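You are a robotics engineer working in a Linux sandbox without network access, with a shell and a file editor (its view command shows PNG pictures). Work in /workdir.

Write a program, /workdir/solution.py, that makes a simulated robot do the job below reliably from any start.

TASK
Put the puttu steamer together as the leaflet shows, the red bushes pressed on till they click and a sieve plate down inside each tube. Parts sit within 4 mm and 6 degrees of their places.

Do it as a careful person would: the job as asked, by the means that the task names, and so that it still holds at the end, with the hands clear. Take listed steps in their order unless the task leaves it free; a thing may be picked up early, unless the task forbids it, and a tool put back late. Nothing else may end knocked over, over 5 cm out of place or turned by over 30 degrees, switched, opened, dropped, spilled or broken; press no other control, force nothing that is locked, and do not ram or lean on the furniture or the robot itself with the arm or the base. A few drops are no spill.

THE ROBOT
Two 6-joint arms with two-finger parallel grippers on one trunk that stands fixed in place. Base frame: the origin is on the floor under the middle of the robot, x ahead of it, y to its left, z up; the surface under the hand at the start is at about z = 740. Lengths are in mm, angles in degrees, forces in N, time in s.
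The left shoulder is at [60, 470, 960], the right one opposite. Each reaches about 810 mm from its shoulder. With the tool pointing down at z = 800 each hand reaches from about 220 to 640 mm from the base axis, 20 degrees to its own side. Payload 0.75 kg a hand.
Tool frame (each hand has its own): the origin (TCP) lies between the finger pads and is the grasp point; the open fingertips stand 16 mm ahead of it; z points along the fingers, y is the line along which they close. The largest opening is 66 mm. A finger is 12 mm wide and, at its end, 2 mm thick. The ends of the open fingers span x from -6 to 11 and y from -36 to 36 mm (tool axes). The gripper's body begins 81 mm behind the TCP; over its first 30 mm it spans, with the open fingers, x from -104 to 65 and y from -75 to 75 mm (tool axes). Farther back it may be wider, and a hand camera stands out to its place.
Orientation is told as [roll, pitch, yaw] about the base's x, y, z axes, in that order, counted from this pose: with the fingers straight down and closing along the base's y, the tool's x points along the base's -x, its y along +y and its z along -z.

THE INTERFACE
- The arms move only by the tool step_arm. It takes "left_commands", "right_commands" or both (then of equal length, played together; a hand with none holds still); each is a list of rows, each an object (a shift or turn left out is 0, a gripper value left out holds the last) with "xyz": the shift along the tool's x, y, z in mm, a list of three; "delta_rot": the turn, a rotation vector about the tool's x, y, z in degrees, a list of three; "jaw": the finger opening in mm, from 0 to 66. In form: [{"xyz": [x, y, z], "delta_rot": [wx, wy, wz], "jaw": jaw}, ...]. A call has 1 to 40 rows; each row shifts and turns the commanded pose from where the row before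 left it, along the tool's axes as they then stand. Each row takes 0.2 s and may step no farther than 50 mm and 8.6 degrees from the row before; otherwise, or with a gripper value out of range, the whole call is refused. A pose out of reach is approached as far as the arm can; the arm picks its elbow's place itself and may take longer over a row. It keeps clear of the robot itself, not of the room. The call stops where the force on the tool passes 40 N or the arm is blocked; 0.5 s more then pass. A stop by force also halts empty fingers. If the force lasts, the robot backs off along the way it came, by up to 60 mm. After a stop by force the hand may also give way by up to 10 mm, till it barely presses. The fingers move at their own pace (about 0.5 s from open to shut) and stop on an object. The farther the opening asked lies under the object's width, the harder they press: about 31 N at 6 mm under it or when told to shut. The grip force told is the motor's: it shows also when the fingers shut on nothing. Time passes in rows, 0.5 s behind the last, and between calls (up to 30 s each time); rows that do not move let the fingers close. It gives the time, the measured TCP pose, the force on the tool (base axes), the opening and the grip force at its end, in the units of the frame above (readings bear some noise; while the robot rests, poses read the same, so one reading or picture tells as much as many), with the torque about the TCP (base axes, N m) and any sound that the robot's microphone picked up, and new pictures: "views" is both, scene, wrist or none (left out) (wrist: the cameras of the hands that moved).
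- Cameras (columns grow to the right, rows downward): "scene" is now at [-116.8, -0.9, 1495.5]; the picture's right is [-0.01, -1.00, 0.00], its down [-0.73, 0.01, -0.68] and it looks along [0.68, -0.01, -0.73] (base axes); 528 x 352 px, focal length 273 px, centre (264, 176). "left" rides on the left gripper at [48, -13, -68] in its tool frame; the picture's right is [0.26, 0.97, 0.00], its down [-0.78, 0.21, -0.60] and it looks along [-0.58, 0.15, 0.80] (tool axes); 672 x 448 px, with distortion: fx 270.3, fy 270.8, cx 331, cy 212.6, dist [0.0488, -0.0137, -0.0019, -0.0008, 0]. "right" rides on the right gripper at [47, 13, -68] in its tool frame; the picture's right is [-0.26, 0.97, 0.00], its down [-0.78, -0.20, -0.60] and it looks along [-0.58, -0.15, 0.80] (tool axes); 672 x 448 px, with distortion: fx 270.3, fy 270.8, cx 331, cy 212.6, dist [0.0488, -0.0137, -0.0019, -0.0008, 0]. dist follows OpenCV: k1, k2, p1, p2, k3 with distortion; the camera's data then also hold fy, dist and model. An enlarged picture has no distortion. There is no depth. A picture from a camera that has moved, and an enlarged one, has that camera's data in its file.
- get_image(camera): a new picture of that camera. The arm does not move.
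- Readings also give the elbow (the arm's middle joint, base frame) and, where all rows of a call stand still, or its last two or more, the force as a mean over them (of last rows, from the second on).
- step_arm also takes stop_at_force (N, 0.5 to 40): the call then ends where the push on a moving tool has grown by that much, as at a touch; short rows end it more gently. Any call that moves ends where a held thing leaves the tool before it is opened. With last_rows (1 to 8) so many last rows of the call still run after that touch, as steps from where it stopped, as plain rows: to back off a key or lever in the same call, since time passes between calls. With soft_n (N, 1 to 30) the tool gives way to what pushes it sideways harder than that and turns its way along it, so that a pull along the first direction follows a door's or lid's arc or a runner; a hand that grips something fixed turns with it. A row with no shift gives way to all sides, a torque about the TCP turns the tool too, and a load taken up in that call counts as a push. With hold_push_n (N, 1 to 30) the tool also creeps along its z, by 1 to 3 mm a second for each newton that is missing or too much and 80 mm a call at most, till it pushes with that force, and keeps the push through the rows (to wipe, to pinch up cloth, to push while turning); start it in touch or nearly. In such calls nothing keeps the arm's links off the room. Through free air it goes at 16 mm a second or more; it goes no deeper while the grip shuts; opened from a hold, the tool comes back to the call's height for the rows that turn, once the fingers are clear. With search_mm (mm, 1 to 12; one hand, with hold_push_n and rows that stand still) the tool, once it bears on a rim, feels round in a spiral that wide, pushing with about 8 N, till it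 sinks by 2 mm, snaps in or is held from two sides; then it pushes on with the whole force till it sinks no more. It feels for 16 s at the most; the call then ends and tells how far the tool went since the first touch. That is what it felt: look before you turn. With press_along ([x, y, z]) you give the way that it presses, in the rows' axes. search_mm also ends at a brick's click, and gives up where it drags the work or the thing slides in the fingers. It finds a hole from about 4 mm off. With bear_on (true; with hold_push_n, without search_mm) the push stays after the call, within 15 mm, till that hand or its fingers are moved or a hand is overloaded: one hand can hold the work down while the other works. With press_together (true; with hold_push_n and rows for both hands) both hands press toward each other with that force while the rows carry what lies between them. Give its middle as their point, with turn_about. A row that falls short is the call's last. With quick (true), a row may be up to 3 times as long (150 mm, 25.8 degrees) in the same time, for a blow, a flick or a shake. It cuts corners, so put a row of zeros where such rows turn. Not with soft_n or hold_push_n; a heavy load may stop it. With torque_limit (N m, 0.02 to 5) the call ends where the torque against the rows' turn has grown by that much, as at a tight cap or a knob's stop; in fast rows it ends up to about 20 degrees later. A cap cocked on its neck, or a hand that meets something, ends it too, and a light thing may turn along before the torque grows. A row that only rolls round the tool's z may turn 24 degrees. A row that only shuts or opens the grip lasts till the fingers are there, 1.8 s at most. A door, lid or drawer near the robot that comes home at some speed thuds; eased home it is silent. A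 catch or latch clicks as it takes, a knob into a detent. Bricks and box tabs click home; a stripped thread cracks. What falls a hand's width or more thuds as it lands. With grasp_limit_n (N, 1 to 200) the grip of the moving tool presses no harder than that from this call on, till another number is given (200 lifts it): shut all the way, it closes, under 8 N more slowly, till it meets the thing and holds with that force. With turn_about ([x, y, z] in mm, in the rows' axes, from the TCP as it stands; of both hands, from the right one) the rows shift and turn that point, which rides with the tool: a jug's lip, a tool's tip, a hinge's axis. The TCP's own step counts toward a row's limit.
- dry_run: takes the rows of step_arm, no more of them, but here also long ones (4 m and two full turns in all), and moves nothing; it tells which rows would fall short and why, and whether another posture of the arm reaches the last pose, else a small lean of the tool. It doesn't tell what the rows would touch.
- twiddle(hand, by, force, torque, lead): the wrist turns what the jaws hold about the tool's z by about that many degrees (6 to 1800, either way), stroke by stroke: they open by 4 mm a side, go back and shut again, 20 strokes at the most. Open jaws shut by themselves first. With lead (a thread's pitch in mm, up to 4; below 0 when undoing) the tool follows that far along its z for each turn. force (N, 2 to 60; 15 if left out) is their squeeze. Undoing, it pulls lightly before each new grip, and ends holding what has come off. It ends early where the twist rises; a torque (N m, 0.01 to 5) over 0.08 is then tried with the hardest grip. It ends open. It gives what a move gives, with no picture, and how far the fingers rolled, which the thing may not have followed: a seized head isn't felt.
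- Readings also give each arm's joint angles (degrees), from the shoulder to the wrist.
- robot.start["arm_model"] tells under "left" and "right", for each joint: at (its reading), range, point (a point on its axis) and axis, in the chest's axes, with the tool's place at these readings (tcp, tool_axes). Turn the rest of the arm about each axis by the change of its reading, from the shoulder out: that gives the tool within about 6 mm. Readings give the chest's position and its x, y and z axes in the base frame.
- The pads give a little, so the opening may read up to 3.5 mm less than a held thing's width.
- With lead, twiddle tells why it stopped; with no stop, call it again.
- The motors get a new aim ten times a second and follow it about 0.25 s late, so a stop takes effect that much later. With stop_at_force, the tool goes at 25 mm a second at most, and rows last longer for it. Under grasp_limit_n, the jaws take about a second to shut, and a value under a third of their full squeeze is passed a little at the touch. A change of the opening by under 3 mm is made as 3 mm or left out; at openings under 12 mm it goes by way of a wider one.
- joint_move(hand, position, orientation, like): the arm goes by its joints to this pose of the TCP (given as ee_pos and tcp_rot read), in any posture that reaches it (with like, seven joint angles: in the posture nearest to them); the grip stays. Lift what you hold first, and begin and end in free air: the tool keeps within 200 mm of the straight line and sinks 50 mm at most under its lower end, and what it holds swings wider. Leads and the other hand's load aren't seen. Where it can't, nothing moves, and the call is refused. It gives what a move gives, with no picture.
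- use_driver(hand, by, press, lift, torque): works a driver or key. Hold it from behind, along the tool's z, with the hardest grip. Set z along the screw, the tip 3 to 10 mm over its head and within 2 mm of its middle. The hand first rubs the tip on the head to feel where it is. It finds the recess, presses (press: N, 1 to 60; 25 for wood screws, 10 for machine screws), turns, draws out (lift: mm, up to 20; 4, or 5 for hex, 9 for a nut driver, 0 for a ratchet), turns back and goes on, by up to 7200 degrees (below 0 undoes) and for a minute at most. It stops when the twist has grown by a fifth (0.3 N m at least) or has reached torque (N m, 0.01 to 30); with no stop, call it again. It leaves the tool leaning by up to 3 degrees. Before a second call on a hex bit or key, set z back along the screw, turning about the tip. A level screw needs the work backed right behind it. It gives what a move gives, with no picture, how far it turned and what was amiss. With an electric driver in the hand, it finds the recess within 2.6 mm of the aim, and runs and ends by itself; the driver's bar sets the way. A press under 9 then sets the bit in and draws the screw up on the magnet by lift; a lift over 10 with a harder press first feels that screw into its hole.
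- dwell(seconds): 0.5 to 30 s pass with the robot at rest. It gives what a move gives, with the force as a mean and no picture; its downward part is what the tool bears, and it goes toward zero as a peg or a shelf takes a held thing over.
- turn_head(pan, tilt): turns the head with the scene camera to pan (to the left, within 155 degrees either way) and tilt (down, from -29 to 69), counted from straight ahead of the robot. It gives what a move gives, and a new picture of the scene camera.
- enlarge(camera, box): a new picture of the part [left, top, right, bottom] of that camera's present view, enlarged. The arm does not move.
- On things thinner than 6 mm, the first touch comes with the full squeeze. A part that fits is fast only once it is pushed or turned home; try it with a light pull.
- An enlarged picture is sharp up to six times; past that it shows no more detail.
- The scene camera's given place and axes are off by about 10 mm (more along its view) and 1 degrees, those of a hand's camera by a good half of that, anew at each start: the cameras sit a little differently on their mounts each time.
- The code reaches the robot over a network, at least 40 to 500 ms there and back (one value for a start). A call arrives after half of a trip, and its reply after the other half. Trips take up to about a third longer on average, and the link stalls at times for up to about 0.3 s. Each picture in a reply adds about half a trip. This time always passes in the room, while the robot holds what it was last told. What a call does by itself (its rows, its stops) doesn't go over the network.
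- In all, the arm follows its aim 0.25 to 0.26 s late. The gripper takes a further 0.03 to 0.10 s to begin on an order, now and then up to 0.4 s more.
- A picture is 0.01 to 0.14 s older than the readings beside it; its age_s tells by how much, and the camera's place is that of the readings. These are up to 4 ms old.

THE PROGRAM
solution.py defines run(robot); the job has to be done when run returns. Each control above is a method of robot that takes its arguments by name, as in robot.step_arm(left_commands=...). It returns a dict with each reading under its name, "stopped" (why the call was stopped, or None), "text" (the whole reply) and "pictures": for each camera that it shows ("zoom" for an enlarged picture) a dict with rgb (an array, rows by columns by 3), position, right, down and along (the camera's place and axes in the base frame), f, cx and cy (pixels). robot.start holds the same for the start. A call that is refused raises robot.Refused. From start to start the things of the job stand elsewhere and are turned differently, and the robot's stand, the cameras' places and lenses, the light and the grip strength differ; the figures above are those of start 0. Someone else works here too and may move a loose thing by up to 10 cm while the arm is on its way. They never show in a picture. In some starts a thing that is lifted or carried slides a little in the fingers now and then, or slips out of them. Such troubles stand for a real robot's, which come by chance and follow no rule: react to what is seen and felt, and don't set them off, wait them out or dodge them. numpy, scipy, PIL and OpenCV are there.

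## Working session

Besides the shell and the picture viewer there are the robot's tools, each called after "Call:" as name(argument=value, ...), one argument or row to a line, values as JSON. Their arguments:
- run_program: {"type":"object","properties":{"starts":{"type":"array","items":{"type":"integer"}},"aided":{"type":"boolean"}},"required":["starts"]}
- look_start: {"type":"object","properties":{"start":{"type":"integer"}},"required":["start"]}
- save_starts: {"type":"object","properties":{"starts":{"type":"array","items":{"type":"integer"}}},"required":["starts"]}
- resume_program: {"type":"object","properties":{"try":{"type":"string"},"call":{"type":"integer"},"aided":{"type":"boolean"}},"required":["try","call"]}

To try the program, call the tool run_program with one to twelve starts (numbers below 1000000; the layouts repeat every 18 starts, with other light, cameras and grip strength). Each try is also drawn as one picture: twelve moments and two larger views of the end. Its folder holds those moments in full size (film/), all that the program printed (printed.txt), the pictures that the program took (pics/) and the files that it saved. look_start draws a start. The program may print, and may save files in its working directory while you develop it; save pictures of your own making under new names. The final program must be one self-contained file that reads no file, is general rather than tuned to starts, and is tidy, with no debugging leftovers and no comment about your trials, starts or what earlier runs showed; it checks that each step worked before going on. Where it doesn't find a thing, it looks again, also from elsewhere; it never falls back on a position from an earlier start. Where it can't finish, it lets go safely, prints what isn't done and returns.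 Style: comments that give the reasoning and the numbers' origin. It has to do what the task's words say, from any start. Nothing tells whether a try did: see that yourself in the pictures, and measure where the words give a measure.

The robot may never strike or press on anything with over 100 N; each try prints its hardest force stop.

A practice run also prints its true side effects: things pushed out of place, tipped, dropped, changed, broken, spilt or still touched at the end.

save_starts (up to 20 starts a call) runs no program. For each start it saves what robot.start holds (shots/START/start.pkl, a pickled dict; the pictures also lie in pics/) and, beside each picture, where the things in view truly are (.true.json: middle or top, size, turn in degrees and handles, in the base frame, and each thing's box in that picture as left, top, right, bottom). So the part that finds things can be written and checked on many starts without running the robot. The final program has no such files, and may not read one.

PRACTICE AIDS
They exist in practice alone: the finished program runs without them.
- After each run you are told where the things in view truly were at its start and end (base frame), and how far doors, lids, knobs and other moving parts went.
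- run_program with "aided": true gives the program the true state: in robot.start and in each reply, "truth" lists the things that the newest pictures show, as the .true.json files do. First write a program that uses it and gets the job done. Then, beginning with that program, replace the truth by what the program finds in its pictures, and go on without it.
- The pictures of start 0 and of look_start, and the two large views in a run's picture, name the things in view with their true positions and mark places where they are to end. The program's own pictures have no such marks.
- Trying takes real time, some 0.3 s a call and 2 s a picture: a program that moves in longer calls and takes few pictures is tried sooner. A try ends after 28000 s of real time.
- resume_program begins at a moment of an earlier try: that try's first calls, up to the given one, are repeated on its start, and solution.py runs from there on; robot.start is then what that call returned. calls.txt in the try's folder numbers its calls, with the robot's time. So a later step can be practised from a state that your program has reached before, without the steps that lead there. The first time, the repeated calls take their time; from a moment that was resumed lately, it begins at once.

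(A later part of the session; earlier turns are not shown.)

```bash
cd /workdir/dev/src; cat 10_base.py 20_shapes.py
```

```text
"""Puts the puttu steamer together in the leaflet's order: lid, bushes, tubes, sieves, caps.

The parts fit with under 2 mm of play, while the arms' readings are off by degrees. So the
program first calibrates arms and cameras on the parts themselves, by fitting the parts' known
edges to pictures, and keeps refining that fit. Before each fitting it measures the held part
and its seat in the same pictures, lowers the part in closed loop, and then checks the result.

Units are mm, degrees and N. A pose is a 4 x 4 matrix, in the base frame unless told otherwise.
"""
from collections import namedtuple
from contextlib import suppress
from functools import lru_cache
from itertools import product

import cv2
import numpy as np
from scipy.spatial.distance import cdist
from scipy.spatial.transform import Rotation


class Trouble(Exception):
    """A step did not work out; the caller draws back and tries anew."""


class Lost(Trouble):
    """What a step was to build on is not to be seen; the whole table needs a new look."""


# ------------------------------------------------------------------------------------ geometry

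X, Y, Z = np.eye(3)


def turn(vector):
    """Rotation matrix of a rotation vector in degrees."""
    return cv2.Rodrigues(np.radians(vector, dtype=float))[0]


def turn_vector(rotation):
    return Rotation.from_matrix(rotation).as_rotvec(degrees=True)


def pose(position=(0, 0, 0), rotation=None):
    matrix = np.eye(4)
    matrix[:3, 3] = position
    if rotation is not None:
        matrix[:3, :3] = rotation
    return matrix


def inverse(matrix):
    return pose(-matrix[:3, 3] @ matrix[:3, :3], matrix[:3, :3].T)


def raised(matrix, height):
    return pose(height * Z) @ matrix


def carry(matrix, points):
    return points @ matrix[:3, :3].T + matrix[:3, 3]


def lean_of(matrix):
    """Angle between a pose's z axis and the vertical."""
    return np.degrees(np.arccos(np.clip(matrix[2, 2], -1, 1)))


def bearing(vector):
    return np.degrees(np.arctan2(vector[1], vector[0]))


def wrap(angle):
    return (angle + 180) % 360 - 180


def unit(vectors):
    return vectors / (np.linalg.norm(vectors, axis=-1, keepdims=True) + 1e-12)


# ----------------------------------------------------------------------------------- the robot

TABLE = 740.0
DECK_FRONT, DECK_TOP = 175.0, 833.0  # the plate that the arms stand on
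SIDES = ("left", "right")
SHOULDERS = {"left": np.array([60.0, 470, 960]), "right": np.array([60.0, -470, 960])}
FINGERS_DOWN = np.diag([-1.0, 1, -1])
# From arm_model, with all joints at zero: each joint's axis, the link behind it and its range.
# The model's third joint is fixed and left out here.
AXES = (-Z, Y, Y, -Z, Y, -Z)
LINKS = (0 * Z, 59.5 * X + 300 * Z, 300 * Z, 0 * Z, 0 * Z, 199.75 * Z)
# The ranges are drawn in: off the stops, off the folded elbow that brings the hand to the shoulder,
# and off the stretched elbow and the straight wrist, where the joints move much for little way.
RANGES = np.array([(-164, 164), (-95, 66), (30, 147), (-150, 150), (14, 116), (-164, 164)])
STRETCH = 10  # how far they may be passed where nothing else reaches
OPEN = 66.0


def tool_at(position, yaw, tilt, lean=0.0):
    """Tool pose with the fingers tilted from straight down toward the bearing yaw."""
    return pose(position, turn(yaw * Z) @ turn(-tilt * Y) @ turn(lean * X) @ FINGERS_DOWN)


def angles_of(tool):
    """Yaw, tilt and lean, as tool_at takes them."""
    return Rotation.from_matrix(tool[:3, :3] @ FINGERS_DOWN).as_euler("ZYX", True) * (1, -1, 1)


def read_tool(side, joints):
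    """The tool pose that the robot reads at these joint readings."""
    matrix = pose(SHOULDERS[side])
    for axis, link, angle in zip(AXES, LINKS, joints):
        matrix = matrix @ pose(rotation=turn(angle * axis)) @ pose(link)
    return matrix


def read_joints(side, tool):
    """Inverse of read_tool, elbow up. Out of reach it gives the stretched arm."""
    wrist = carry(tool, -LINKS[5]) - SHOULDERS[side]
    upper, fore, span = np.linalg.norm([LINKS[1], LINKS[2], wrist], axis=1)
    cosines = np.array([upper**2 - fore**2, fore**2 - upper**2]) + span**2
    inner, outer = np.degrees(np.arccos(np.clip(cosines / (2 * span) / (upper, fore), -1, 1)))
    slope = bearing([wrist[2], np.hypot(*wrist[:2])])
    waist = -bearing(wrist)
    shoulder = slope - inner - bearing(LINKS[1][::-2])
    hand = (turn(-waist * Z) @ turn((slope + outer) * Y)).T @ tool[:3, :3]
    return np.array([waist, shoulder, slope + outer - shoulder, -bearing(hand[:, 2]),
                     lean_of(hand), -bearing(hand[2] * (-1, 1, 1))])


def leeway(joints):
    """How far each joint is from the nearer end of its range. The shoulder's degrees count
    threefold: far parts need it so near its stop that it has little to spare."""
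    return (np.ptp(RANGES, axis=1) / 2 - np.abs(joints - RANGES.mean(1))) * (1, 3, 1, 1, 1, 1)


def hand_balls(jaw):
    """Balls (x, y, z, radius) that fill the hand, in the tool frame; sizes as seen from the side."""
    balls = []
    for z, radius in ((14.5, 1.5), (10, 2), (4, 3), (-4, 4.6), (-15, 6.6), (-30, 9.5),
                      (-48, 10.5), (-66, 10.5)):
        half = min(26, 4.5 + 0.44 * (16 - z)) - radius  # the fingers flare toward their roots
        balls += [(3.5 + x * half, y * (jaw / 2 + radius), z, radius)
                  for x, y in product((-1, -0.33, 0.33, 1), (-1, 1))]
    balls += [(x, y, -87, 14) for x, y in product((-16, 2, 20), range(-63, 64, 21))]  # rail
    balls += [(53, y, -81, 14) for y in (-15, 15)]  # hand camera
    balls += [(x, y, z, 18) for (x, z), y in product(((-89, -108), (-68, -117), (-45, -118)),
                                                     (-9, 9))]  # block across from the camera
    balls += [(-10, 0, -113, 25), (0, 0, -150, 38), (0, 0, -180, 36), (0, 0, -205, 36)]  # wrist
    return np.array(balls)


def arm_balls(side, joints, tool, hand):
    """The hand's balls at that tool pose, and those of forearm and upper arm."""
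    shoulder = SHOULDERS[side]
    elbow = shoulder + turn(-joints[0] * Z) @ turn(joints[1] * Y) @ LINKS[1]
    links = np.vstack([np.linspace(carry(tool, -LINKS[5]), elbow, 11),
                       np.linspace(elbow, shoulder, 8)])
    radii = np.r_[hand[:, 3], np.full(10, 33), np.full(9, 48)]
    return np.c_[np.vstack([carry(tool, hand[:, :3]), links]), radii]


# ----------------------------------------------------------------------------------- the parts
# Each part is told in its own frame: the origin in the middle of its foot, z up. The sizes were
# measured on close pictures. Only edges are listed that show in any light; the bare steel sides
# mirror the table and hardly show.

BRIGHT, WARM = 0, 1  # what changes across an edge: the brightness, or red against green and blue
# A circle; fall is the way (outward, upward) in which the cue falls across it. Some show only on
# the side that is NEAR the camera, or FAR from it.
NEAR, FAR = 1, -1
Ring = namedtuple("Ring", "radius height cue fall side at", defaults=[0, (0, 0)])
# The two outlines of a cone from (radius, height) low to high; fall is +1 outward, -1 inward.
Flank = namedtuple("Flank", "low high cue fall")
Line = namedtuple("Line", "start end cue fall")
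# patches: groups of edges that are sought as one. skins: (at, profile) of surfaces of revolution
# that hide things. bulk: (at, inner radius, outer radius, from height, to height) to keep off.
Shape = namedtuple("Shape", "name patches skins bulk yaws", defaults=[(), (), (0,)])

MIDDLE = (0, 0)
NOZZLES = [tuple(46.9 * turn(angle * Z)[:2, 0]) for angle in (90, 210, 330)]

POT = Shape(
    "pot",
    [[Ring(83.3, 79.5, BRIGHT, (1, 0)), Ring(80.1, 79.5, BRIGHT, (-1, 0))]],
    [(MIDDLE, [(0, 0), (72, 0), (86, 14), (91, 35), (83, 79), (80.4, 79)])],
    [(MIDDLE, 0, 91, 0, 60), (MIDDLE, 80, 87, 60, 80)])
LID = Shape(
    "lid",
    [[Ring(85, 10.4, BRIGHT, (1, 0))],
     [Ring(8.5, 12, BRIGHT, (0, 1)), Ring(10.8, 40, BRIGHT, (-1, 0), FAR),
      Flank((8.5, 12), (10.8, 40), BRIGHT, -1)]]
    + [[Ring(12.15, 27, BRIGHT, (-1, 0), at=at)] for at in NOZZLES],
    [(MIDDLE, [(84.5, 6), (84.5, 10.2), (8.2, 11.5), (10.5, 40), (0, 40)])]
    + [(at, [(14.5, 10.4), (14.5, 26), (0, 26)]) for at in NOZZLES],
    [(MIDDLE, 0, 85, 0, 12), (MIDDLE, 0, 11, 10, 44)] + [(at, 0, 15, 10, 27) for at in NOZZLES],
    range(0, 120, 4))
BUSH = Shape(
    "bush",
    [[Ring(24.2, 2.5, WARM, (1, 0)), Ring(24.3, 13.3, WARM, (1, 0), FAR),
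      Ring(23.6, 13.2, BRIGHT, (1, 0), NEAR), Ring(14.9, 2.2, WARM, (-1, 0)),
      Ring(15.4, 14, BRIGHT, (-1, 0)), Flank((24.4, 1.5), (24.4, 12.8), WARM, 1)]],
    [(MIDDLE, [(15.6, 1.5), (24.1, 1.5), (24.1, 12.8), (22.2, 14.5), (16.8, 14.5), (15.6, 13.5),
               (15.6, 1.5)])],
    [(MIDDLE, 15, 24.5, 0, 15)])
TUBE = Shape(
    "tube",
    [[Ring(25.9, 124.3, BRIGHT, (-1, 0)), Ring(28.3, 124.3, BRIGHT, (1, 0))],
     [Ring(29, 55.4, BRIGHT, (0, 1), NEAR), Ring(27.9, 94.9, BRIGHT, (0, -1), NEAR),
      Flank((29, 55.4), (29, 94.8), BRIGHT, -1)],
     [Ring(19.6, 18, BRIGHT, (-1, 0))]],
    [(MIDDLE, [(27.5, 0), (27.5, 124), (26.4, 124), (26.4, 0)])],
    [(MIDDLE, 26, 28, 0, 125), (MIDDLE, 0, 29, 0, 95)])
SIEVE = Shape(
    "sieve",
    [[Ring(24.4, 2, WARM, (-1, 0))], [Ring(5.1, 113.4, BRIGHT, (1, 0), FAR)]],
    [(MIDDLE, [(23.7, 1.8), (2, 1.8), (2, 101), (6.2, 101), (6.2, 113), (0, 113)])],
    [(MIDDLE, 0, 24.2, 0, 2), (MIDDLE, 0, 6.5, 0, 114)])
CAP = Shape(
    "cap",
    [[Ring(27.1, 19.5, BRIGHT, (1, 0)), Ring(7.9, 22.5, BRIGHT, (0, 1)),
      Ring(9.9, 36.3, BRIGHT, (-1, 0), FAR), Flank((7.9, 22.5), (9.9, 36.3), BRIGHT, -1)]],
    [(MIDDLE, [(31.5, 0), (31.5, 10), (26.8, 19.3), (7.6, 22.3), (9.6, 36.3), (0, 36.3)])],
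    [(MIDDLE, 0, 32, 0, 21), (MIDDLE, 0, 10, 20, 40)])
# The leaflet's board, which leans back; its frame stands under the middle of its lower edge.
BOARD_WIDTH, BOARD_TOP, BOARD_DEPTH = 420.0, 135 * X + 265 * Z, 193.0
LEAFLET = Shape(
    "leaflet",
    [[Line(-BOARD_WIDTH / 2 * Y, BOARD_WIDTH / 2 * Y, BRIGHT, -X)]
     + [Line(way * BOARD_WIDTH / 2 * Y, way * BOARD_WIDTH / 2 * Y + 0.4 * BOARD_TOP, BRIGHT, way * Y)
        for way in (-1, 1)]],
    yaws=range(-40, 41, 2))


KIT = ((POT, 1), (LID, 1), (BUSH, 3), (TUBE, 3), (CAP, 3), (SIEVE, 3))


def size_of(shape):
    """A part's radius and height."""
    return np.max([(outer, top) for _, _, outer, _, top in shape.bulk], 0)


def fingertips(jaw):
    """The outline of the fingers' ends as their own camera sees it, in the tool frame: front, tip
    and back, triangulated at several openings. The second figure counts from the pad outward."""
    lines = (((8.05, 1.76, 16), (12.3, 10.07, -4), -X), ((8, 0.2, 16), (-0.5, 0.05, 15.65), -Z),
             ((-2, 0.17, 14), (-9.1, 2.12, -6), X))
    return Shape("fingertips", [
        [Line(*(np.array([start, end]) + jaw / 2 * Y) * (1, way, 1), BRIGHT, fall)
         for start, end, fall in lines] for way in (-1, 1)])


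def edge_points(edge, eye, scale):
    """Points along an edge as seen from eye, some 4 px apart (scale is in px per mm), with their
    tangents and the way that the cue falls."""
    if isinstance(edge, Ring):
        angles = np.linspace(0, 2 * np.pi, int(np.clip(1.5 * edge.radius * scale, 24, 80)), False)
        out = np.outer(np.cos(angles), X) + np.outer(np.sin(angles), Y)
        out = out[edge.side * (out[:, :2] @ (eye[:2] - edge.at) - edge.radius) >= 0]
        return np.c_[edge.radius * out + (*edge.at, edge.height),
                     np.outer(out[:, 0], Y) - np.outer(out[:, 1], X),
                     edge.fall[0] * out + edge.fall[1] * Z]
    if isinstance(edge, Line):
        run = edge.end - edge.start
        count = int(np.clip(np.linalg.norm(run) * scale / 4, 3, 30))
        points = edge.start + np.outer(np.linspace(0.1, 0.9, count), run)
        return np.c_[points, np.tile(np.r_[unit(run), edge.fall], (count, 1))]
    (r0, h0), (r1, h1) = edge.low, edge.high
    cosine = (r0 + (r1 - r0) / (h1 - h0) * (eye[2] - h0)) / np.hypot(*eye[:2])
    lines = [np.empty((0, 9))]
    for way in (-1, 1) if abs(cosine) < 0.9 else ():
        out = turn((bearing(eye) + way * np.degrees(np.arccos(cosine))) * Z)[:, 0]
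        line = Line(r0 * out + h0 * Z, r1 * out + h1 * Z, edge.cue, edge.fall * out)
        lines.append(edge_points(line, eye, scale))
    return np.vstack(lines)


def behind_skins(shape, points, eye):
    """Which points the shape hides from eye; all in the shape's frame."""
    hidden = np.zeros(len(points), bool)
    length = np.linalg.norm(eye - points, axis=1, keepdims=True)
    ray = (eye - points) / length
    for at, profile in shape.skins:
        # Each piece of the profile is a cone; a flat one is given a tiny rise.
        start = points - (*at, 0)
        (r0, h0), (r1, h1) = np.transpose(profile[:-1]), np.transpose(profile[1:])
        h1 = h1 + 0.01 * (h0 == h1)
        slope = (r1 - r0) / (h1 - h0)
        radius, growth = r0 + slope * (start[:, 2:] - h0), slope * ray[:, 2:]
        a = (ray[:, :2] ** 2).sum(1, keepdims=True) - growth**2
        b = (start[:, :2] * ray[:, :2]).sum(1, keepdims=True) - radius * growth
        c = (start[:, :2] ** 2).sum(1, keepdims=True) - radius**2
        with np.errstate(all="ignore"):
            for way in (-1, 1):
                along = (way * np.sqrt(b * b - a * c) - b) / a
                height = start[:, 2:] + along * ray[:, 2:]
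                hidden |= ((along > 0.7) & (along < length)
                           & ((height - h0) * (height - h1) < 0)).any(1)
    return hidden


def behind_balls(balls, points, eye):
    length = np.linalg.norm(points - eye, axis=1, keepdims=True)
    centres = balls[:, :3] - eye
    along = ((points - eye) / length) @ centres.T
    nearest = np.clip(along, 0, length)
    return ((centres**2).sum(1) + nearest * (nearest - 2 * along) < balls[:, 3] ** 2).any(1)
```

```bash
cd /workdir/dev/src; cat 30_view.py 40_scene.py
```

```text
# ------------------------------------------------------------------------------------ pictures

def camera_pose(picture):
    left, _, right = np.linalg.svd(np.transpose([picture[k] for k in ("right", "down", "along")]))
    return pose(picture["position"], left @ right)


class View:
    """A picture with its lens, and the state of the arms when it was taken."""

    BINS = 16
    # Steps of the two cues per px that count as a sure edge.
    FULL_STEP = (0.06, 0.025)

    def __init__(self, picture, camera, joints, jaws):
        self.camera, self.joints, self.jaws = camera, joints, jaws
        self.focal = np.array([picture["f"], picture.get("fy", picture["f"])])
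        self.centre = np.array([picture["cx"], picture["cy"]]) - 0.5  # counted from pixel middles
        self.distortion = picture.get("dist")
        self.size = np.array(picture["rgb"].shape[1::-1])
        # Logarithms make both cues blind to exposure and colour cast; the 14 tames dark grain.
        red, green, blue = np.log(
            cv2.GaussianBlur(picture["rgb"].astype(np.float32), (0, 0), 0.8) + 14).transpose(2, 0, 1)
        self.cues = np.dstack([(red + green + blue) / 3, red - (green + blue) / 2]) / np.float32(
            self.FULL_STEP)

    def project(self, points):
        """Pixels of points that are given in the camera's frame."""
        flat = points[..., :2] / np.maximum(points[..., 2:], 1)
        if self.distortion is not None:
            k1, k2, p1, p2, _ = self.distortion
            square = np.minimum((flat**2).sum(-1, keepdims=True), 2.6)  # beyond lies no picture
            flat = (flat * (1 + k1 * square + k2 * square**2 + 2 * flat @ [[p2], [p1]])
                    + square * (p2, p1))
        return flat * self.focal + self.centre

    def inside(self, pixels):
        return ((pixels > 3) & (pixels < self.size - 4)).all(-1)

    @lru_cache(maxsize=2)
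    def gradient(self, cue):
        return [cv2.Sobel(self.cues[..., cue], cv2.CV_32F, *order, scale=1 / 8)
                for order in ((1, 0), (0, 1))]

    @lru_cache(maxsize=4 * BINS)  # both cues of two views
    def edge_map(self, cue, direction):
        """For each pixel, how surely (0 to 255) within 2 px of it the cue rises that way."""
        dx, dy = self.gradient(cue)
        cos, sin = turn(direction * 360 / self.BINS * Z)[:2, 0].tolist()
        rise = dx * cos + dy * sin - 1.5 * np.abs(dy * cos - dx * sin)
        spread = cv2.dilate((np.clip(rise, 0, 1) * 255).astype(np.uint8), np.ones((3, 3)))
        return cv2.blur(spread, (3, 3))

    def edge_maps(self, edges):
        directions = np.round(bearing(edges.normal.T) * self.BINS / 360).astype(int) % self.BINS
        return [self.edge_map(*key) for key in zip(edges.cue.tolist(), directions.tolist())]

    def shift_scores(self, edges, reach):
        """For each shift of the edges by up to reach px, how many of their points meet an edge."""
        size = 2 * reach + 1
        scores = np.zeros((size, size), np.float32)
        for edge_map, (u, v) in zip(self.edge_maps(edges), np.round(edges.pixel).astype(int) - reach):
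            window = edge_map[max(v, 0):v + size, max(u, 0):u + size]
            scores[max(-v, 0):, max(-u, 0):][:window.shape[0], :window.shape[1]] += window
        return scores / 255

    def nearest_edges(self, edges, reach):
        """How far along its normal each point's true edge lies, in px, and how sure that is."""
        steps = np.arange(-reach - 1, reach + 2)
        across = edges.normal[:, ::-1] * (1, -1)
        profile = 0
        for aside in (-1.5, 0, 1.5):
            at = ((edges.pixel + aside * across)[:, None]
                  + steps[:, None] * edges.normal[:, None]).astype(np.float32)
            profile += cv2.remap(self.cues, at, None, cv2.INTER_LINEAR,
                                 borderMode=cv2.BORDER_REPLICATE) / 3
        rows = np.arange(len(edges))
        profile = profile[rows, :, edges.cue]
        # Back from the logarithm, which would draw each edge toward its dark side.
        light = np.exp(profile * self.FULL_STEP[BRIGHT])
        light /= light.mean(1, keepdims=True) * self.FULL_STEP[BRIGHT]
        profile = np.where(edges.cue[:, None] == BRIGHT, light, profile)
        rise = (profile[:, 2:] - profile[:, :-2]) / 2
        peaks = np.where((rise[:, 1:-1] >= rise[:, :-2]) & (rise[:, 1:-1] > rise[:, 2:]),
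                         np.maximum(rise[:, 1:-1], 0), 0)
        best = (peaks * np.exp(-2 * (steps[2:-2] / reach) ** 2)).argmax(1)
        before, peak, after = (rise[rows, best + k] for k in range(3))
        offset = steps[2:-2][best] + (before - after) / 2 / np.minimum(before - 2 * peak + after, -1e-6)
        sure = np.clip(1.5 * peaks[rows, best] - 0.25, 0, 1)
        return np.where(sure > 0, offset, 0), sure


class Edges:
    """The edge points of a shape at a place, as a camera at eye would show them."""

    def __init__(self, shape, place, view, eye):
        to_camera = inverse(eye) @ place
        seen_from = inverse(to_camera)[:3, 3]
        scale = view.focal[0] / np.linalg.norm(seen_from - 40 * Z)
        rows = [(edge_points(edge, seen_from, scale), edge.cue, number)
                for number, patch in enumerate(shape.patches) for edge in patch]
        points, tangents, falls = np.split(np.vstack([row[0] for row in rows]), 3, axis=1)
        self.cue, self.patch = np.repeat([row[1:] for row in rows],
                                         [len(row[0]) for row in rows], axis=0).T
        self.point = carry(place, points)
        self.pixel = view.project(carry(to_camera, points))
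        # slope[i] holds how point i's pixel changes with its place in the base frame.
        self.slope = np.stack([view.project(carry(inverse(eye), self.point + 0.1 * axis)) - self.pixel
                               for axis in (X, Y, Z)], axis=2) / 0.1
        along, fall = (np.einsum("nij,nj->ni", self.slope, vectors @ place[:3, :3].T)
                       for vectors in (tangents, falls))
        normal = unit(along[:, ::-1] * (1, -1))
        self.normal = normal * -np.sign((normal * fall).sum(1, keepdims=True))  # the cue rises
        self.ahead = carry(to_camera, points)[:, 2] > 20

    def __len__(self):
        return len(self.point)

    def only(self, which):
        some = object.__new__(Edges)
        some.__dict__ = {name: values[which] for name, values in vars(self).items()}
        return some

    def twist_slope(self):
        """How each pixel changes with a small shift and a small turn about the base's origin."""
        return np.concatenate([self.slope, np.cross(self.point[:, None], self.slope)], axis=2)


# -------------------------------------------------------------------- what is where, and how surely

class Frame:
    """A pose relative to a parent frame, perhaps through a joint, that is known only roughly.
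    Its six errors (three shifts, three turns, in its own axes) are part of the scene's state."""

    round = False  # whether a turn about its z changes nothing

    def __init__(self, scene, parent, local, spread, joint=None):
        self.parent, self.local, self.joint = parent, local, joint
        self.errors = slice(6 * len(scene.frames), 6 * len(scene.frames) + 6)
        scene.frames.append(self)
        scene.covariance = np.pad(scene.covariance, (0, 6))
        scene.loosen(self, spread)

    def chain(self, joints=None):
        """The frames from the base to this one, each with its pose."""
        chain = self.parent.chain(joints) if self.parent else []
        above = chain[-1][1] if chain else np.eye(4)
        if self.joint:
            side, number = self.joint
            above = above @ pose(rotation=turn(joints[side][number] * AXES[number]))
        return chain + [(self, above @ self.local)]

    def pose(self, joints=None):
        return self.chain(joints)[-1][1]

    def twists(self, joints, size):
        """How each error of the scene shifts this frame and turns it about the base's origin."""
        twists = np.zeros((6, size))
        for frame, place in self.chain(joints):
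            twists[:, frame.errors] = twist_of(place)
        return twists


def twist_of(place):
    axes = place[:3, :3]
    return np.block([[axes, np.radians(np.cross(place[:3, 3], axes.T).T)],
                     [np.zeros((3, 3)), np.radians(axes)]])


class Thing(Frame):
    """A part or the leaflet. Its parent is None on the table, a hand's grip, or what it sits on."""

    def __init__(self, scene, shape, place, spread):
        self.shape, self.squash, self.round = shape, np.eye(4), shape.name not in ("pot", "lid", "leaflet")
        super().__init__(scene, None, place, spread)
        self.seat, self.clicked, self.home = None, False, False
        scene.things.append(self)


def on_table(shift, yaw):
    """The spread of something that stands flat."""
    return shift, shift, 0.2, 0.1, 0.1, yaw


class Sight(namedtuple("Sight", "due found")):
    """How many of a thing's edge points should have shown in some views, and how many did."""

    @property
    def share(self):
        return self.found / max(self.due, 15)

    @property
    def gone(self):
        return self.due >= 20 and self.share < 0.3


class Scene:
    """One joint estimate of the things' places and of the errors of the arms and cameras: a
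    Kalman filter whose measurements are the things' edges in pictures."""

    # What one picture can tell about a thing at best, as the shapes are no more exact than that.
    SHAPE_SPREAD = np.array([0.2, 0.2, 0.3, 0.25, 0.25, 0.25])
    # The readings' errors as the robot's description gives them, laid on the frame before each
    # joint: some mm at the base and the fingers, degrees in the joints and most in the wrist.
    ARM_SPREADS = ((4, 4, 4, 0.1, 0.1, 1.5), (0, 0, 0, 0, 1.5, 0), (0.5, 0.5, 0.5, 0, 1.5, 0),
                   (0.5, 0.5, 0.5, 0, 0, 4), (0, 0, 0, 0, 3, 0), (0, 0, 0, 0, 0, 4),
                   (0.5, 0.5, 1, 0, 0, 0))

    def __init__(self, head, mounts):
        self.frames, self.things, self.covariance = [], [], np.zeros((0, 0))
        self.wanted, self.known_table = KIT, None
        self.cameras = {"scene": Frame(self, None, head, (6, 6, 10, 1, 1, 1))}
        self.tools, self.grips = {}, {}
        for side in SIDES:
            frame = Frame(self, None, pose(SHOULDERS[side]), self.ARM_SPREADS[0])
            for number, link in enumerate(LINKS):
                frame = Frame(self, frame, pose(link), self.ARM_SPREADS[number + 1], (side, number))
            self.tools[side] = frame
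            self.cameras[side] = Frame(self, frame, mounts[side], (4, 4, 7, 0.6, 0.6, 0.6))
            self.grips[side] = Frame(self, frame, np.eye(4), np.zeros(6))

    def loosen(self, frame, spread):
        """The frame may have moved by about so much."""
        self.covariance[frame.errors, frame.errors] += np.diag(
            np.square(spread) * (1, 1, 1, 1, 1, not frame.round))

    def put(self, frame, parent, local, spread):
        """The frame is known anew, whatever was known of it before."""
        frame.parent, frame.local = parent, local
        self.covariance[frame.errors] = self.covariance[:, frame.errors] = 0
        self.loosen(frame, spread)

    def correct(self, errors):
        for frame in self.frames:
            error = errors[frame.errors]
            frame.local = frame.local @ pose(error[:3], turn(error[3:]))

    def of(self, shape):
        return [thing for thing in self.things if thing.shape is shape]

    def loose(self):
        return [thing for thing in self.things if thing.parent is None and thing.shape is not LEAFLET]

    def seated(self):
        return [thing for thing in self.things if isinstance(thing.parent, Thing)]

    def on(self, thing):
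        return [other for other in self.things if other.parent is thing]

    def forget(self, thing):
        """The thing is not where it was believed to be, and so neither is what sat on it."""
        self.things.remove(thing)
        for other in self.on(thing):
            self.forget(other)

    def missing(self):
        """The shapes of which some part is not known to be anywhere."""
        return [shape for shape, count in self.wanted if len(self.of(shape)) < count]

    def robot_balls(self, side, joints, jaw):
        return arm_balls(side, joints[side], self.tools[side].pose(joints), hand_balls(jaw))

    def hidden(self, joints, jaws, eye, points):
        """Which points lie behind the things, the arms or the deck."""
        with np.errstate(all="ignore"):
            share = (DECK_FRONT + 2 - points[:, 0]) / (eye[0] - points[:, 0])
            hidden = (share > 0) & (share < 1) & (
                points[:, 2] + share * (eye[2] - points[:, 2]) < DECK_TOP + 2)
        for side in SIDES:
            balls = self.robot_balls(side, joints, jaws[side])
            balls[:, 3] = 1.1 * balls[:, 3] + 1  # to close the gaps between them
            outside = np.linalg.norm(balls[:, :3] - eye, axis=1) > balls[:, 3] + 4
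            hidden |= behind_balls(balls[outside], points, eye)
        for thing in self.things:
            if thing.shape.skins:
                place = thing.pose(joints)
                radius, top = size_of(thing.shape)
                bound = np.r_[carry(place, top / 2 * Z), np.hypot(radius, top / 2)]
                near = ~hidden & behind_balls(bound[None], points, eye)
                hidden[near] = behind_skins(thing.shape, carry(inverse(place), points[near]),
                                            carry(inverse(place), eye))
        return hidden

    def sights(self, views, fingers):
        """For each thing in each view: its visible edges, and how the errors move it there."""
        sights, size = [], len(self.covariance)
        for view in views:
            camera = self.cameras[view.camera]
            eye = camera.pose(view.joints)
            shown = []
            for thing in self.things:
                edges = Edges(thing.shape, thing.pose(view.joints) @ thing.squash, view, eye)
                if thing.shape is SIEVE and isinstance(thing.parent, Thing):
                    edges = edges.only(edges.cue == BRIGHT)  # its plate shows only against the table
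                shown.append((thing, edges.only(edges.ahead & view.inside(edges.pixel))))
            hidden = self.hidden(view.joints, view.jaws, eye[:3, 3],
                                 np.vstack([edges.point for _, edges in shown]))
            masks = np.split(~hidden, np.cumsum([len(edges) for _, edges in shown]))
            shown = [(thing, edges.only(mask)) for (thing, edges), mask in zip(shown, masks)]
            if fingers and view.camera in SIDES:
                tool = self.tools[view.camera]
                edges = Edges(fingertips(view.jaws[view.camera]), tool.pose(view.joints), view, eye)
                shown.append((tool, edges.only(view.inside(edges.pixel))))
            camera_twists = camera.twists(view.joints, size)
            sights += [(view, frame, edges, frame.twists(view.joints, size) - camera_twists)
                       for frame, edges in shown if len(edges) >= 10]
        return sights

    def match(self, views, fingers):
        """Brings the estimate within a pixel or two of the views, from as far off as its spread
        allows. Each patch is sought over its whole range; the patches are then taken one by one,
        each narrowing the range of the rest. Several are tried as the first."""
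        slopes, maps, noises = [], [], []
        for view, _, edges, twists in self.sights(views, fingers):
            for number in np.unique(edges.patch):
                patch = edges.only(edges.patch == number)
                if len(patch) >= 10:
                    slope = patch.twist_slope().mean(0) @ twists
                    spread = np.sqrt(np.diag(slope @ self.covariance @ slope.T).max())
                    found = view.shift_scores(patch, int(min(3.5 * spread + 3, 90)))
                    slopes.append(slope)
                    # About a third of a patch's points meet some edge by chance.
                    maps.append((found - 0.35 * len(patch)) * min(1, 50 / len(patch)))
                    # An arc or a line tells little along itself.
                    noises.append(np.linalg.inv(patch.normal.T @ patch.normal / len(patch)
                                                + 0.002 * np.eye(2)))
        if not maps:
            return
        gain = self.covariance @ np.vstack(slopes).T
        spreads = np.vstack(slopes) @ gain
        order = list(np.argsort([-scores.max() for scores in maps]))
        tries = [take_in_turn([first] + [n for n in order if n != first], maps, noises, spreads)
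                 for first in order[:5]]
        self.correct(gain @ max(tries, key=lambda one: one[0])[1])

    def fit(self, views, search=True, fingers=False, since=None):
        """Takes the views into the estimate. Gives a Sight for each thing. With since, a state
        from snapshot, all that was learned after it is replaced by these views."""
        places, covariance = since or self.snapshot()
        if search:
            self.match(views, fingers)
        size = len(covariance)
        for reach in (5, 4, 3, 2, 2):
            weight, pull, counts = np.zeros((size, size)), np.zeros(size), {}
            for view, frame, edges, twists in self.sights(views, fingers):
                offset, sure = view.nearest_edges(edges, reach)
                counts[frame] = counts.get(frame, 0) + np.array(
                    [len(edges), (sure * (np.abs(offset) < 1)).sum()])
                slope = np.einsum("ni,nij->nj", edges.normal, edges.twist_slope())
                # Edges are good to half a pixel; those that lie far off belong to something else.
                weighted = slope.T * sure / (1 + (3 * offset / reach) ** 2) ** 2 / 0.5**2
                slack = twist_of(frame.pose(view.joints)) * self.SHAPE_SPREAD
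                weighted = np.linalg.solve(np.eye(6) + weighted @ slope @ slack @ slack.T, weighted)
                weight += twists.T @ (weighted @ slope) @ twists
                pull += twists.T @ (weighted @ offset)
            moves = np.array([inverse(old) @ frame.local for old, frame in zip(places, self.frames)])
            moved = np.c_[moves[:, :3, 3], turn_vector(moves[:, :3, :3])].ravel()
            after = np.linalg.solve(np.eye(size) + covariance @ weight, covariance)
            self.correct(after @ (pull + weight @ moved) - moved)
        self.covariance = (after + after.T) / 2
        return {thing: Sight(*counts.get(thing, (0, 0))) for thing in self.things}

    def snapshot(self):
        return [frame.local for frame in self.frames], self.covariance.copy()

    def restore(self, snapshot):
        places, covariance = snapshot
        self.covariance = covariance.copy()
        for frame, place in zip(self.frames, places):
            frame.local = place

    def fit_doubting(self, views, doubts):
        """As fit. But each doubt (frame, spread, thing) says that this frame may have jumped by so
        much; that is taken as true if clearly more of that thing's edges are then found."""
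        start = self.snapshot()
        best = self.fit(views), self.snapshot()
        for frame, spread, thing in doubts:
            if best[0][thing].share < 0.7:
                self.restore(start)
                self.loosen(frame, spread)
                sights = self.fit(views)
                if sights[thing].share > 0.4 and sights[thing].found > 1.3 * best[0][thing].found + 5:
                    debug("jumped", thing.shape.name, best[0][thing], sights[thing])
                    best = sights, self.snapshot()
        self.restore(best[1])
        return best[0]

    def scan(self, view, shape, box, step, yaws=None, height=TABLE):
        """Slides a shape over a box (x from, x to, y from, y to) of the table. Gives the best
        places as (share of its edges found, pose), the best first."""
        eye = self.cameras[view.camera].pose(view.joints)
        to_camera, found = inverse(eye), []
        # Over a block of 12 x 12 steps the same edges show, and run the same way.
        offsets = np.array(list(product(np.arange(-5.5, 6) * step, repeat=2))) @ [X, Y]
        blocks = [np.arange(low + 6 * step, high + 6 * step, 12 * step)
                  for low, high in (box[:2], box[2:])]
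        for x, y, yaw in product(*blocks, yaws or shape.yaws):
            place = pose((x, y, height), turn(yaw * Z))
            edges = Edges(shape, place, view, eye)
            edges = edges.only(~behind_skins(shape, carry(inverse(place), edges.point),
                                             carry(inverse(place), eye[:3, 3])))
            if not (edges.ahead.all() and view.inside(edges.pixel).any()):
                continue
            pixels = view.project(carry(to_camera, edges.point)[:, None] + offsets @ eye[:3, :3])
            pixels = np.clip(pixels + 0.5, 0, view.size - 1).astype(int)
            shares = np.mean([edge_map[at[:, 1], at[:, 0]]
                              for edge_map, at in zip(view.edge_maps(edges), pixels)], axis=0) / 255
            found.append((shares.max(), pose(offsets[shares.argmax()]) @ place))
        return sorted(found, key=lambda one: -one[0])


def take_in_turn(order, maps, noises, spreads):
    """Gives each patch in turn its likeliest shift, given those before it. Returns the total
    evidence, and weights w such that spreads @ w are the shifts that all patches then have."""
    total, taken, shifts = 0, [], []
    expected, left = np.zeros(len(spreads)), spreads.copy()
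    noise = np.zeros_like(spreads)
    for number in order:
        rows = [2 * number, 2 * number + 1]
        noise[np.ix_(rows, rows)] = noises[number]
        spread = left[np.ix_(rows, rows)] + noises[number]
        (a, b), (_, c) = sharpness = np.linalg.inv(spread)
        steps = np.arange(len(maps[number])) - len(maps[number]) // 2
        du, dv = steps - expected[rows[0]], steps[:, None] - expected[rows[1]]
        evidence = maps[number] - (a * du**2 + 2 * b * du * dv + c * dv**2) / 2
        v, u = np.unravel_index(evidence.argmax(), evidence.shape)
        # The wider the range, the likelier a match by chance.
        worth = evidence[v, u] - np.log(np.linalg.det(spread) / np.linalg.det(noises[number])) / 2
        if worth > 0:
            gain = left[:, rows] @ sharpness
            expected += gain @ (steps[[u, v]] - expected[rows])
            left -= gain @ left[rows]
            total, taken, shifts = total + worth, taken + rows, shifts + list(steps[[u, v]])
    weights = np.zeros(len(spreads))
    weights[taken] = np.linalg.solve((spreads + noise)[np.ix_(taken, taken)], shifts)
    return total, weights
```

```bash
cd /workdir/dev/src; cat 50_plan.py 60_arm.py
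```

```text
# ------------------------------------------------------------------------------- keeping clear

class Obstacles:
    """All that one arm has to keep off, as upright hollow cylinders, boxes and balls."""

    def __init__(self, scene, joints, jaws, side, without=()):
        rings = [(pose((*shoulder[:2], 0)), 0, 70, DECK_TOP, 990) for shoulder in SHOULDERS.values()]
        # (pose, low corner, high corner): the deck, the table, the trunk and the wall to the right.
        # While a part is missing, it may stand anywhere on the table.
        floor = TABLE + max([size_of(shape)[1] for shape in scene.missing()], default=0)
        boxes = [(np.eye(4), (-400, -650, DECK_TOP - 60), (DECK_FRONT, 650, DECK_TOP)),
                 (np.eye(4), (0, -2000, 0), (2000, 2000, floor)),
                 (np.eye(4), (-400, -280, 0), (20, 280, 2000)),
                 (np.eye(4), (0, -2000, 0), (2000, -650, 2000))]
        for thing in scene.things:
            if thing in without:
                continue
            place = thing.pose(joints)
            rings += [(place @ pose((*at, 0)), *sizes) for at, *sizes in thing.shape.bulk]
            if thing.shape is LEAFLET:
                board = place @ pose(rotation=turn(bearing(BOARD_TOP[::-2]) * Y))
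                half, length = BOARD_WIDTH / 2 + 5, np.linalg.norm(BOARD_TOP)
                boxes += [(board, (-5, -half, 0), (60, half, length + 5)),
                          (place, (BOARD_TOP[0] / 2, -half, 0), (BOARD_DEPTH, half, BOARD_TOP[2] / 2))]
        self.ring_frames, self.box_frames = (np.array([inverse(one[0]) for one in group])
                                             for group in (rings, boxes))
        inner, outer, low, high = np.transpose([ring[1:] for ring in rings])
        inner = np.where(inner > 0, inner, -outer)
        self.ring_low, self.ring_high = np.c_[inner, low][:, None], np.c_[outer, high][:, None]
        self.box_low, self.box_high = (np.array([box[n] for box in boxes])[:, None] for n in (1, 2))
        self.loose_top = max([floor] + [TABLE + size_of(thing.shape)[1] for thing in scene.loose()])
        self.count = len(boxes) + len(rings) + 1
        other = other_side(side)
        self.other_arm = scene.robot_balls(other, joints, jaws[other])

    def gaps(self, balls):
        """The gap between the balls and each obstacle: the deck's first, the other arm's last."""
        in_rings, in_boxes = (balls[:, :3] @ frames[:, :3, :3].transpose(0, 2, 1) + frames[:, None, :3, 3]
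                              for frames in (self.ring_frames, self.box_frames))
        in_rings = np.dstack([np.hypot(in_rings[..., 0], in_rings[..., 1]), in_rings[..., 2]])
        gaps = []
        for points, low, high in ((in_boxes, self.box_low, self.box_high),
                                  (in_rings, self.ring_low, self.ring_high)):
            beyond = np.maximum(low - points, points - high)
            distance = np.linalg.norm(np.maximum(beyond, 0), axis=2) + np.minimum(beyond.max(2), 0)
            gaps.append((distance - balls[:, 3]).min(1))
        between = cdist(balls[:, :3], self.other_arm[:, :3]) - balls[:, 3:] - self.other_arm[:, 3]
        return np.r_[gaps[0], gaps[1], between.min() - 20]  # the robot wants room between its arms


def other_side(side):
    return SIDES[side == "left"]


def outline_balls(shape):
    """Small balls on the outside of a part, in its own frame."""
    return np.array([(*(at + outer * turn(angle * Z)[:2, 0]), height, 1)
                     for at, _, outer, low, high in shape.bulk
                     for angle in np.linspace(0, 360, int(6 + outer / 3), False)
                     for height in np.linspace(low, high, int(2 + (high - low) / 50))])


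class Planner:
    """Finds the ways of one arm, with the given opening and load, among the obstacles."""

    def __init__(self, arm, obstacles, jaw, load=None):
        self.arm, self.obstacles = arm, obstacles
        self.hand = hand_balls(jaw) if load is None else np.vstack([hand_balls(jaw), load])

    def gaps(self, tool, slack=0):
        """The gaps at a tool pose, or None if the joints would pass their ranges plus slack."""
        joints = self.arm.joints_for(tool)
        if leeway(joints).min() < -slack:
            return None
        side = self.arm.side
        gaps = self.obstacles.gaps(arm_balls(side, joints, tool, self.hand)[:-8])
        if gaps[0] < 60:
            # The robot itself keeps up to 10 mm off its deck, and goes by its readings for that.
            as_read = arm_balls(side, joints, read_tool(side, joints), self.hand)[:-8]
            gaps[0] = min(gaps[0], self.obstacles.gaps(as_read)[0] - 10)
        return gaps

    def gaps_over(self, tool, heights):
        """The least gaps at these heights over a tool pose, or None if one is out of range."""
        gaps = []
        for height in heights:
            gaps.append(self.gaps(raised(tool, height), STRETCH))
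            if gaps[-1] is None:
                return None
        return np.min(gaps, axis=0)

    def margins(self, margin):
        """That margin to all but the deck, to which the gap has one already."""
        return np.r_[8, np.full(self.obstacles.count - 1, margin)]

    def clear(self, tool, margin, slack=0):
        gaps = self.gaps(tool, slack)
        return gaps is not None and (gaps >= margin).all()

    def polar(self, tool):
        """Reach, bearing, height and the tool's angles, about the shoulder. Straight lines in
        these terms are the arm's natural arcs, and keep a held part upright."""
        offset = tool[:3, 3] - SHOULDERS[self.arm.side]
        yaw, tilt, lean = angles_of(tool)
        return np.array([np.hypot(*offset[:2]), bearing(offset), tool[2, 3],
                         wrap(yaw - bearing(offset)), tilt, lean])

    def leg(self, start, end):
        """Tool poses from start to end, both polar, at most 28 mm and 7 degrees apart."""
        reach, swing, rise, yaw, tilt, lean = end - start
        length = np.linalg.norm([reach, np.radians(swing) * max(start[0], end[0]), rise])
        count = int(max(length / 28, np.linalg.norm([swing + yaw, tilt, lean]) / 7)) + 1
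        shoulder = SHOULDERS[self.arm.side] * (1, 1, 0)
        return [tool_at(shoulder + turn(swing * Z) @ (reach, 0, height), swing + yaw, tilt, lean)
                for reach, swing, height, yaw, tilt, lean in np.linspace(start, end, count + 1)[1:]]

    def way(self, start, goal, margin):
        """Tool poses that lead from start to goal with margin, or as much as the ends have; or None."""
        ends = [self.gaps(start, slack=180), self.gaps(goal, STRETCH)]
        if ends[1] is None:
            return None
        margins = np.minimum(margin, np.min(ends, axis=0) - 1)
        first, last = self.polar(start), self.polar(goal)
        # Loose parts may have been moved unseen, so a way that passes over them all is best.
        hang = max((self.hand[:, 3] - self.hand[:, :3] @ tool[2, :3]).max() for tool in (start, goal))
        for stops in self.detours(first, last, self.obstacles.loose_top + hang + 25):
            stops = [first, *stops, last]
            tools = [tool for a, b in zip(stops, stops[1:]) for tool in self.leg(a, b)]
            # Every fourth pose first: most ways that fail, fail over a stretch.
            if all(self.clear(tool, margins, STRETCH) for n in (2, 0, 1, 3) for tool in tools[n::4]):
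                return tools
        return None

    @staticmethod
    def detours(first, last, cruise):
        low = min(first[2], last[2])
        if low > cruise or np.abs(first - last)[:2].max() < 3:
            yield []
        heights = sorted(np.arange(low + 15, 1230, 30), key=lambda z: abs(z - cruise) + 500 * (z < cruise))
        for height, nearer in product(heights, (0, 50, 120)):
            yield [np.r_[end[0] - nearer * (end[0] > 400), end[1], max(end[2], height), end[3:]]
                   for end in (first, last)]
        yield []
        random = np.random.default_rng(0)
        for _ in range(300):
            yield [first + share * (last - first) + random.normal((-20, 0, 70, 0, 0, 0),
                                                                  (70, 12, 60, 15, 0, 0))
                   for share in np.sort(random.uniform(-0.2, 1.2, 2)).clip(0, 1)]


# -------------------------------------------------------------------------------------- moving

class Arm:
    """Moves one arm. Its methods take and give true poses, as the scene has them calibrated."""

    # The soft joints follow their commands with friction. Each stays put while its command is
    # within PLAY of it, apart from a droop under the weight; both were read off slow sweeps.
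    PLAY = np.array([0.13, 0.95, 0.35, 0.15, 0.2, 0.15])
    DROOP = np.array([0, -1.1, -0.2, 0, -0.3, 0])
    # In N m per radian, from the force that the robot read while it pressed.
    STIFFNESS = np.array([200, 200, 200, 60, 100, 10])
    HELD_UP = 3.5  # in free air the closed loop follows within 3 mm

    def __init__(self, body, side):
        self.body, self.side, self.scene = body, side, body.scene
        self.grip = self.scene.grips[side]
        self.aim = None  # the commanded pose in the robot's own terms, where it is known
        self.droop = self.DROOP
        self.held, self.misses = None, 0  # the part in the hand, and how often it was offered up
        self.trying, self.failed = None, []  # the tool pose aimed at, and those that did not work

    def tool(self, joints=None):
        joints = self.body.joints[self.side] if joints is None else joints
        return self.scene.tools[self.side].pose({self.side: joints})

    def joints_for(self, tool):
        """The joint readings at which the tool truly has this pose."""
        joints = wanted = read_joints(self.side, tool)
        for _ in range(3):
            joints = joints + wanted - read_joints(self.side, self.tool(joints))
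        return joints

    def planner(self, jaw=None, without=(), loaded=True):
        """A planner for the arm as it is now, with what it holds."""
        body, load = self.body, None
        if self.held and loaded:
            load = outline_balls(self.held.shape)
            load[:, :3] = carry(self.in_hand(), load[:, :3])
        obstacles = Obstacles(self.scene, body.joints, body.jaws, self.side, [self.held, *without])
        return Planner(self, obstacles, body.jaws[self.side] if jaw is None else jaw, load)

    def in_hand(self):
        return self.grip.local @ self.held.local

    def grips(self, part):
        return abs(self.body.jaws[self.side] - HANDLING[part.shape.name].width) < 3.5

    def play(self, rows, **options):
        for first in range(0, len(rows), 40):
            reply = self.body.call(self.body.robot.step_arm,
                                   **{f"{self.side}_commands": rows[first:first + 40]}, **options)
            if reply["stopped"] or "out of reach" in reply["text"]:
                self.aim = None
                raise Trouble(f"the {self.side} arm stopped: {reply['stopped'] or 'out of reach'}")
            if self.held and not self.grips(self.held):
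                self.aim = None
                raise Trouble(f"the {self.held.shape.name} slipped out of the fingers")

    def anchor(self):
        """Rows count from the commanded pose, which no reading tells; a joint move sets it."""
        joints = self.body.joints[self.side]
        self.aim = read_tool(self.side, joints + self.droop)
        angles = Rotation.from_matrix(self.aim[:3, :3] @ FINGERS_DOWN).as_euler("xyz", True)
        self.body.call(self.body.robot.joint_move, hand=self.side, position=self.aim[:3, 3].tolist(),
                       orientation=angles.tolist(), like=np.insert(joints, 2, 0).tolist())

    def command(self, postures):
        """Commands the joints through these readings."""
        if self.aim is None:
            self.anchor()
        rows = []
        for joints in postures:
            aim = read_tool(self.side, joints + self.droop)
            move = inverse(self.aim) @ aim
            shift, spin = move[:3, 3], turn_vector(move[:3, :3])
            count = int(max(np.linalg.norm(shift) / 32, np.linalg.norm(spin) / 8.4)) + 1
            rows += [{"xyz": (shift @ turn(spin * n / count) / count).tolist(),
                      "delta_rot": (spin / count).tolist()} for n in range(count)]
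            self.aim = aim
        self.play(rows)

    def travel(self, goal, margin=30):
        planner, start = self.planner(), self.tool()
        tools = planner.way(start, goal, margin) or planner.way(start, goal, 0.6 * margin)
        if not tools:
            raise Trouble(f"no free way for the {self.side} arm")
        self.command([self.joints_for(tool) for tool in tools])

    def track(self, tool, point, gain=0.6):
        """One step in closed loop to a pose nearby: each joint is commanded past its goal by its
        play, and what it then lacks is laid to its droop. Gives how far a point of the tool is off."""
        before, wanted = self.body.joints[self.side], self.joints_for(tool)
        posture = wanted + self.PLAY * np.clip((wanted - before) / 0.1, -1, 1)
        self.command([posture])
        expected = np.clip(before, posture - self.PLAY, posture + self.PLAY)
        self.droop = self.droop + gain * (expected - self.body.joints[self.side])
        trace("track", self, tool, point, before, wanted, posture)
        return carry(self.tool(), point) - carry(tool, point)

    def height_over(self, tool, point):
        return (carry(self.tool(), point) - carry(tool, point))[2]

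    def close_in(self, tool, point, gate, within):
        """Lowers the tool till it is gate over a pose, and point within so much of the vertical.
        Steps that all go down keep the shoulder on one side of its play, where it follows well."""
        height, extra = self.height_over(tool, point), 0
        while extra < 6:
            extra += height <= gate
            height -= 0.4 if extra else np.clip(0.3 * (height - gate), 2, 20)
            error = self.track(raised(tool, height), point)
            if height <= gate and np.hypot(*error[:2]) < within:
                break
        return height

    def sink(self, tool, point, heights):
        """Goes on down through these heights till the tool is held up. Gives the height it has.
        A joint that merely sticks comes loose when the step is repeated."""
        for height in heights:
            if all(self.track(raised(tool, height), point, gain=0.35)[2] > self.HELD_UP
                   for _ in range(3)):
                break
        return self.height_over(tool, point)

    def push(self, touch, point, force):
        """From the posture touch, presses a point of the tool straight down. Each joint is
        commanded as far as its share of the load takes; a plain shift would also push sideways."""
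        heights = [carry(self.tool(touch + step), point)[2] for step in 0.01 * np.eye(7, 6)]
        levers = np.degrees(np.subtract(heights[:6], heights[6]) / 0.01) / 1000  # m per radian
        give = np.degrees(-force * levers / self.STIFFNESS)
        self.command([touch + give + self.PLAY * np.clip(give / 0.3, -1, 1)] * 2)

    def rise(self, height):
        """Straight up, slowly at first while the joints turn round in their play."""
        start, risen = self.tool(), 0
        while risen < height:
            risen = min(risen + np.clip(risen, 4, 20), height)
            self.track(raised(start, risen), 0 * Z)

    def set_jaw(self, opening, **options):
        self.play([{"jaw": float(opening)}], **options)

    def park(self):
        """High beside the table, out of the head camera's view and of the other arm's way."""
        goal = tool_at((250, 0.96 * SHOULDERS[self.side][1], 1130), 0, 0)
        if np.linalg.norm(self.tool()[:3, 3] - goal[:3, 3]) > 60:
            self.travel(goal, margin=50)

    def viewpoint(self, target, distance, swing, tilt):
        """The tool pose from which the hand camera has target just beyond the fingertips."""
        tool = tool_at(0 * Z, bearing(target - SHOULDERS[self.side]) + swing, tilt)
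        seen = carry(tool @ self.scene.cameras[self.side].local, distance * unit(Z - 0.3 * Y))
        return pose(target - seen) @ tool

    def face(self, points, distance):
        """Goes to where the hand camera has most of these points in sight, and the arm hides few
        of them from the head. Tells if it could."""
        body, planner, options = self.body, self.planner(), []
        for swing, tilt in product(range(-150, 151, 30), range(-30, 41, 14)):
            tool = self.viewpoint(points.mean(0), distance, swing, tilt)
            if planner.clear(tool, 40, slack=-5):
                joints = {**body.joints, self.side: self.joints_for(tool)}
                from_hand, from_head = (
                    self.scene.hidden(joints, body.jaws, self.scene.cameras[camera].pose(joints)[:3, 3],
                                      points).mean() for camera in (self.side, "scene"))
                way = np.linalg.norm(joints[self.side] - body.joints[self.side])
                if from_hand < 0.75:
                    options.append((from_hand + from_head / 2 + way / 1000, tool))
        for _, tool in sorted(options, key=lambda option: option[0])[:3]:
            with suppress(Trouble):
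                self.travel(tool, margin=40)
                return True
        return False


class Body:
    """The robot's latest readings, its arms and its cameras."""

    def __init__(self, robot):
        self.robot, self.handled = robot, None  # the part that a click would come from
        self.note(robot.start)
        # Table and parts fill the head camera's picture from this tilt.
        reply = self.call(robot.turn_head, pan=0, tilt=45)
        pictures = {**robot.start["pictures"], **reply["pictures"]}
        self.scene = Scene(camera_pose(pictures["scene"]), {
            side: inverse(self.read_pose(robot.start, side)) @ camera_pose(pictures[side])
            for side in SIDES})
        self.lenses = {name: View(picture, name, self.joints, self.jaws)
                       for name, picture in pictures.items()}
        self.arms = {side: Arm(self, side) for side in SIDES}

    @staticmethod
    def read_pose(reply, side):
        rotation = Rotation.from_euler("xyz", reply[f"{side}_tcp_rot"], degrees=True).as_matrix()
        return pose(reply[f"{side}_ee_pos"], rotation @ FINGERS_DOWN)

    def note(self, reply):
        self.joints = {side: read_joints(side, self.read_pose(reply, side)) for side in SIDES}
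        self.jaws = {side: reply[f"{side}_gripper_width"] for side in SIDES}

    def call(self, control, **arguments):
        try:
            reply = control(**arguments)
        except self.robot.Refused as refusal:
            raise Trouble(f"the robot refused: {refusal}") from refusal
        self.note(reply)
        if self.handled and any(word in str(reply.get("heard")) for word in ("snap", "click")):
            self.handled.clicked = True
        return reply

    def park(self):
        for arm in self.arms.values():
            arm.park()

    def box_around(self, camera, points):
        """The part of a camera's picture that shows these points, at most sixfold enlarged."""
        lens = self.lenses[camera]
        pixels = lens.project(carry(inverse(self.scene.cameras[camera].pose(self.joints)), points))
        half = lens.size / 2 * np.clip((np.ptp(pixels, axis=0) / lens.size).max(), 1 / 6, 1)
        middle = np.clip((pixels.min(0) + pixels.max(0)) / 2, half, lens.size - half)
        return [*(middle - half).tolist(), *(middle + half).tolist()]

    def look(self, **wishes):
        """Views by camera name: of the given points, enlarged, or the whole picture for None."""
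        self.call(self.robot.dwell, seconds=0.5)
        before = self.joints
        pictures = {camera: self.robot.get_image(camera=camera)["pictures"][camera] if points is None
                    else self.robot.enlarge(camera=camera,
                                            box=self.box_around(camera, points))["pictures"]["zoom"]
                    for camera, points in wishes.items()}
        # The arms creep for seconds after a move, so each picture gets readings in between.
        self.call(self.robot.dwell, seconds=0.5)
        shares = np.arange(1, len(pictures) + 1) / (len(pictures) + 3)
        return [View(picture, camera, {side: before[side] + share * (self.joints[side] - before[side])
                                       for side in SIDES}, self.jaws)
                for (camera, picture), share in zip(pictures.items(), shares)]

    def table_view(self):
        """The head camera's picture, pieced together from fourfold enlargements of the table."""
        lens = self.lenses["scene"]
        corners = np.array(list(product(TABLE_BOX[:2], TABLE_BOX[2:], [TABLE])) + [(650, 0, 1000)])
        pixels = lens.project(carry(inverse(self.scene.cameras["scene"].pose()), corners))
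        width, height = (lens.size // 4).tolist()
        top = int(np.clip(pixels[:, 1].min(), 0, height))
        rows = min(int(np.ptp(pixels[:, 1]) / height) + 1, 3)
        tiles = [[self.robot.enlarge(camera="scene", box=[u, v, u + width, v + height])["pictures"]["zoom"]
                  for u in range(0, 4 * width, width)] for v in range(top, top + rows * height, height)]
        whole = np.vstack([np.hstack([tile["rgb"] for tile in row]) for row in tiles])
        return View({**tiles[0][0], "rgb": whole}, "scene", self.joints, self.jaws)
```

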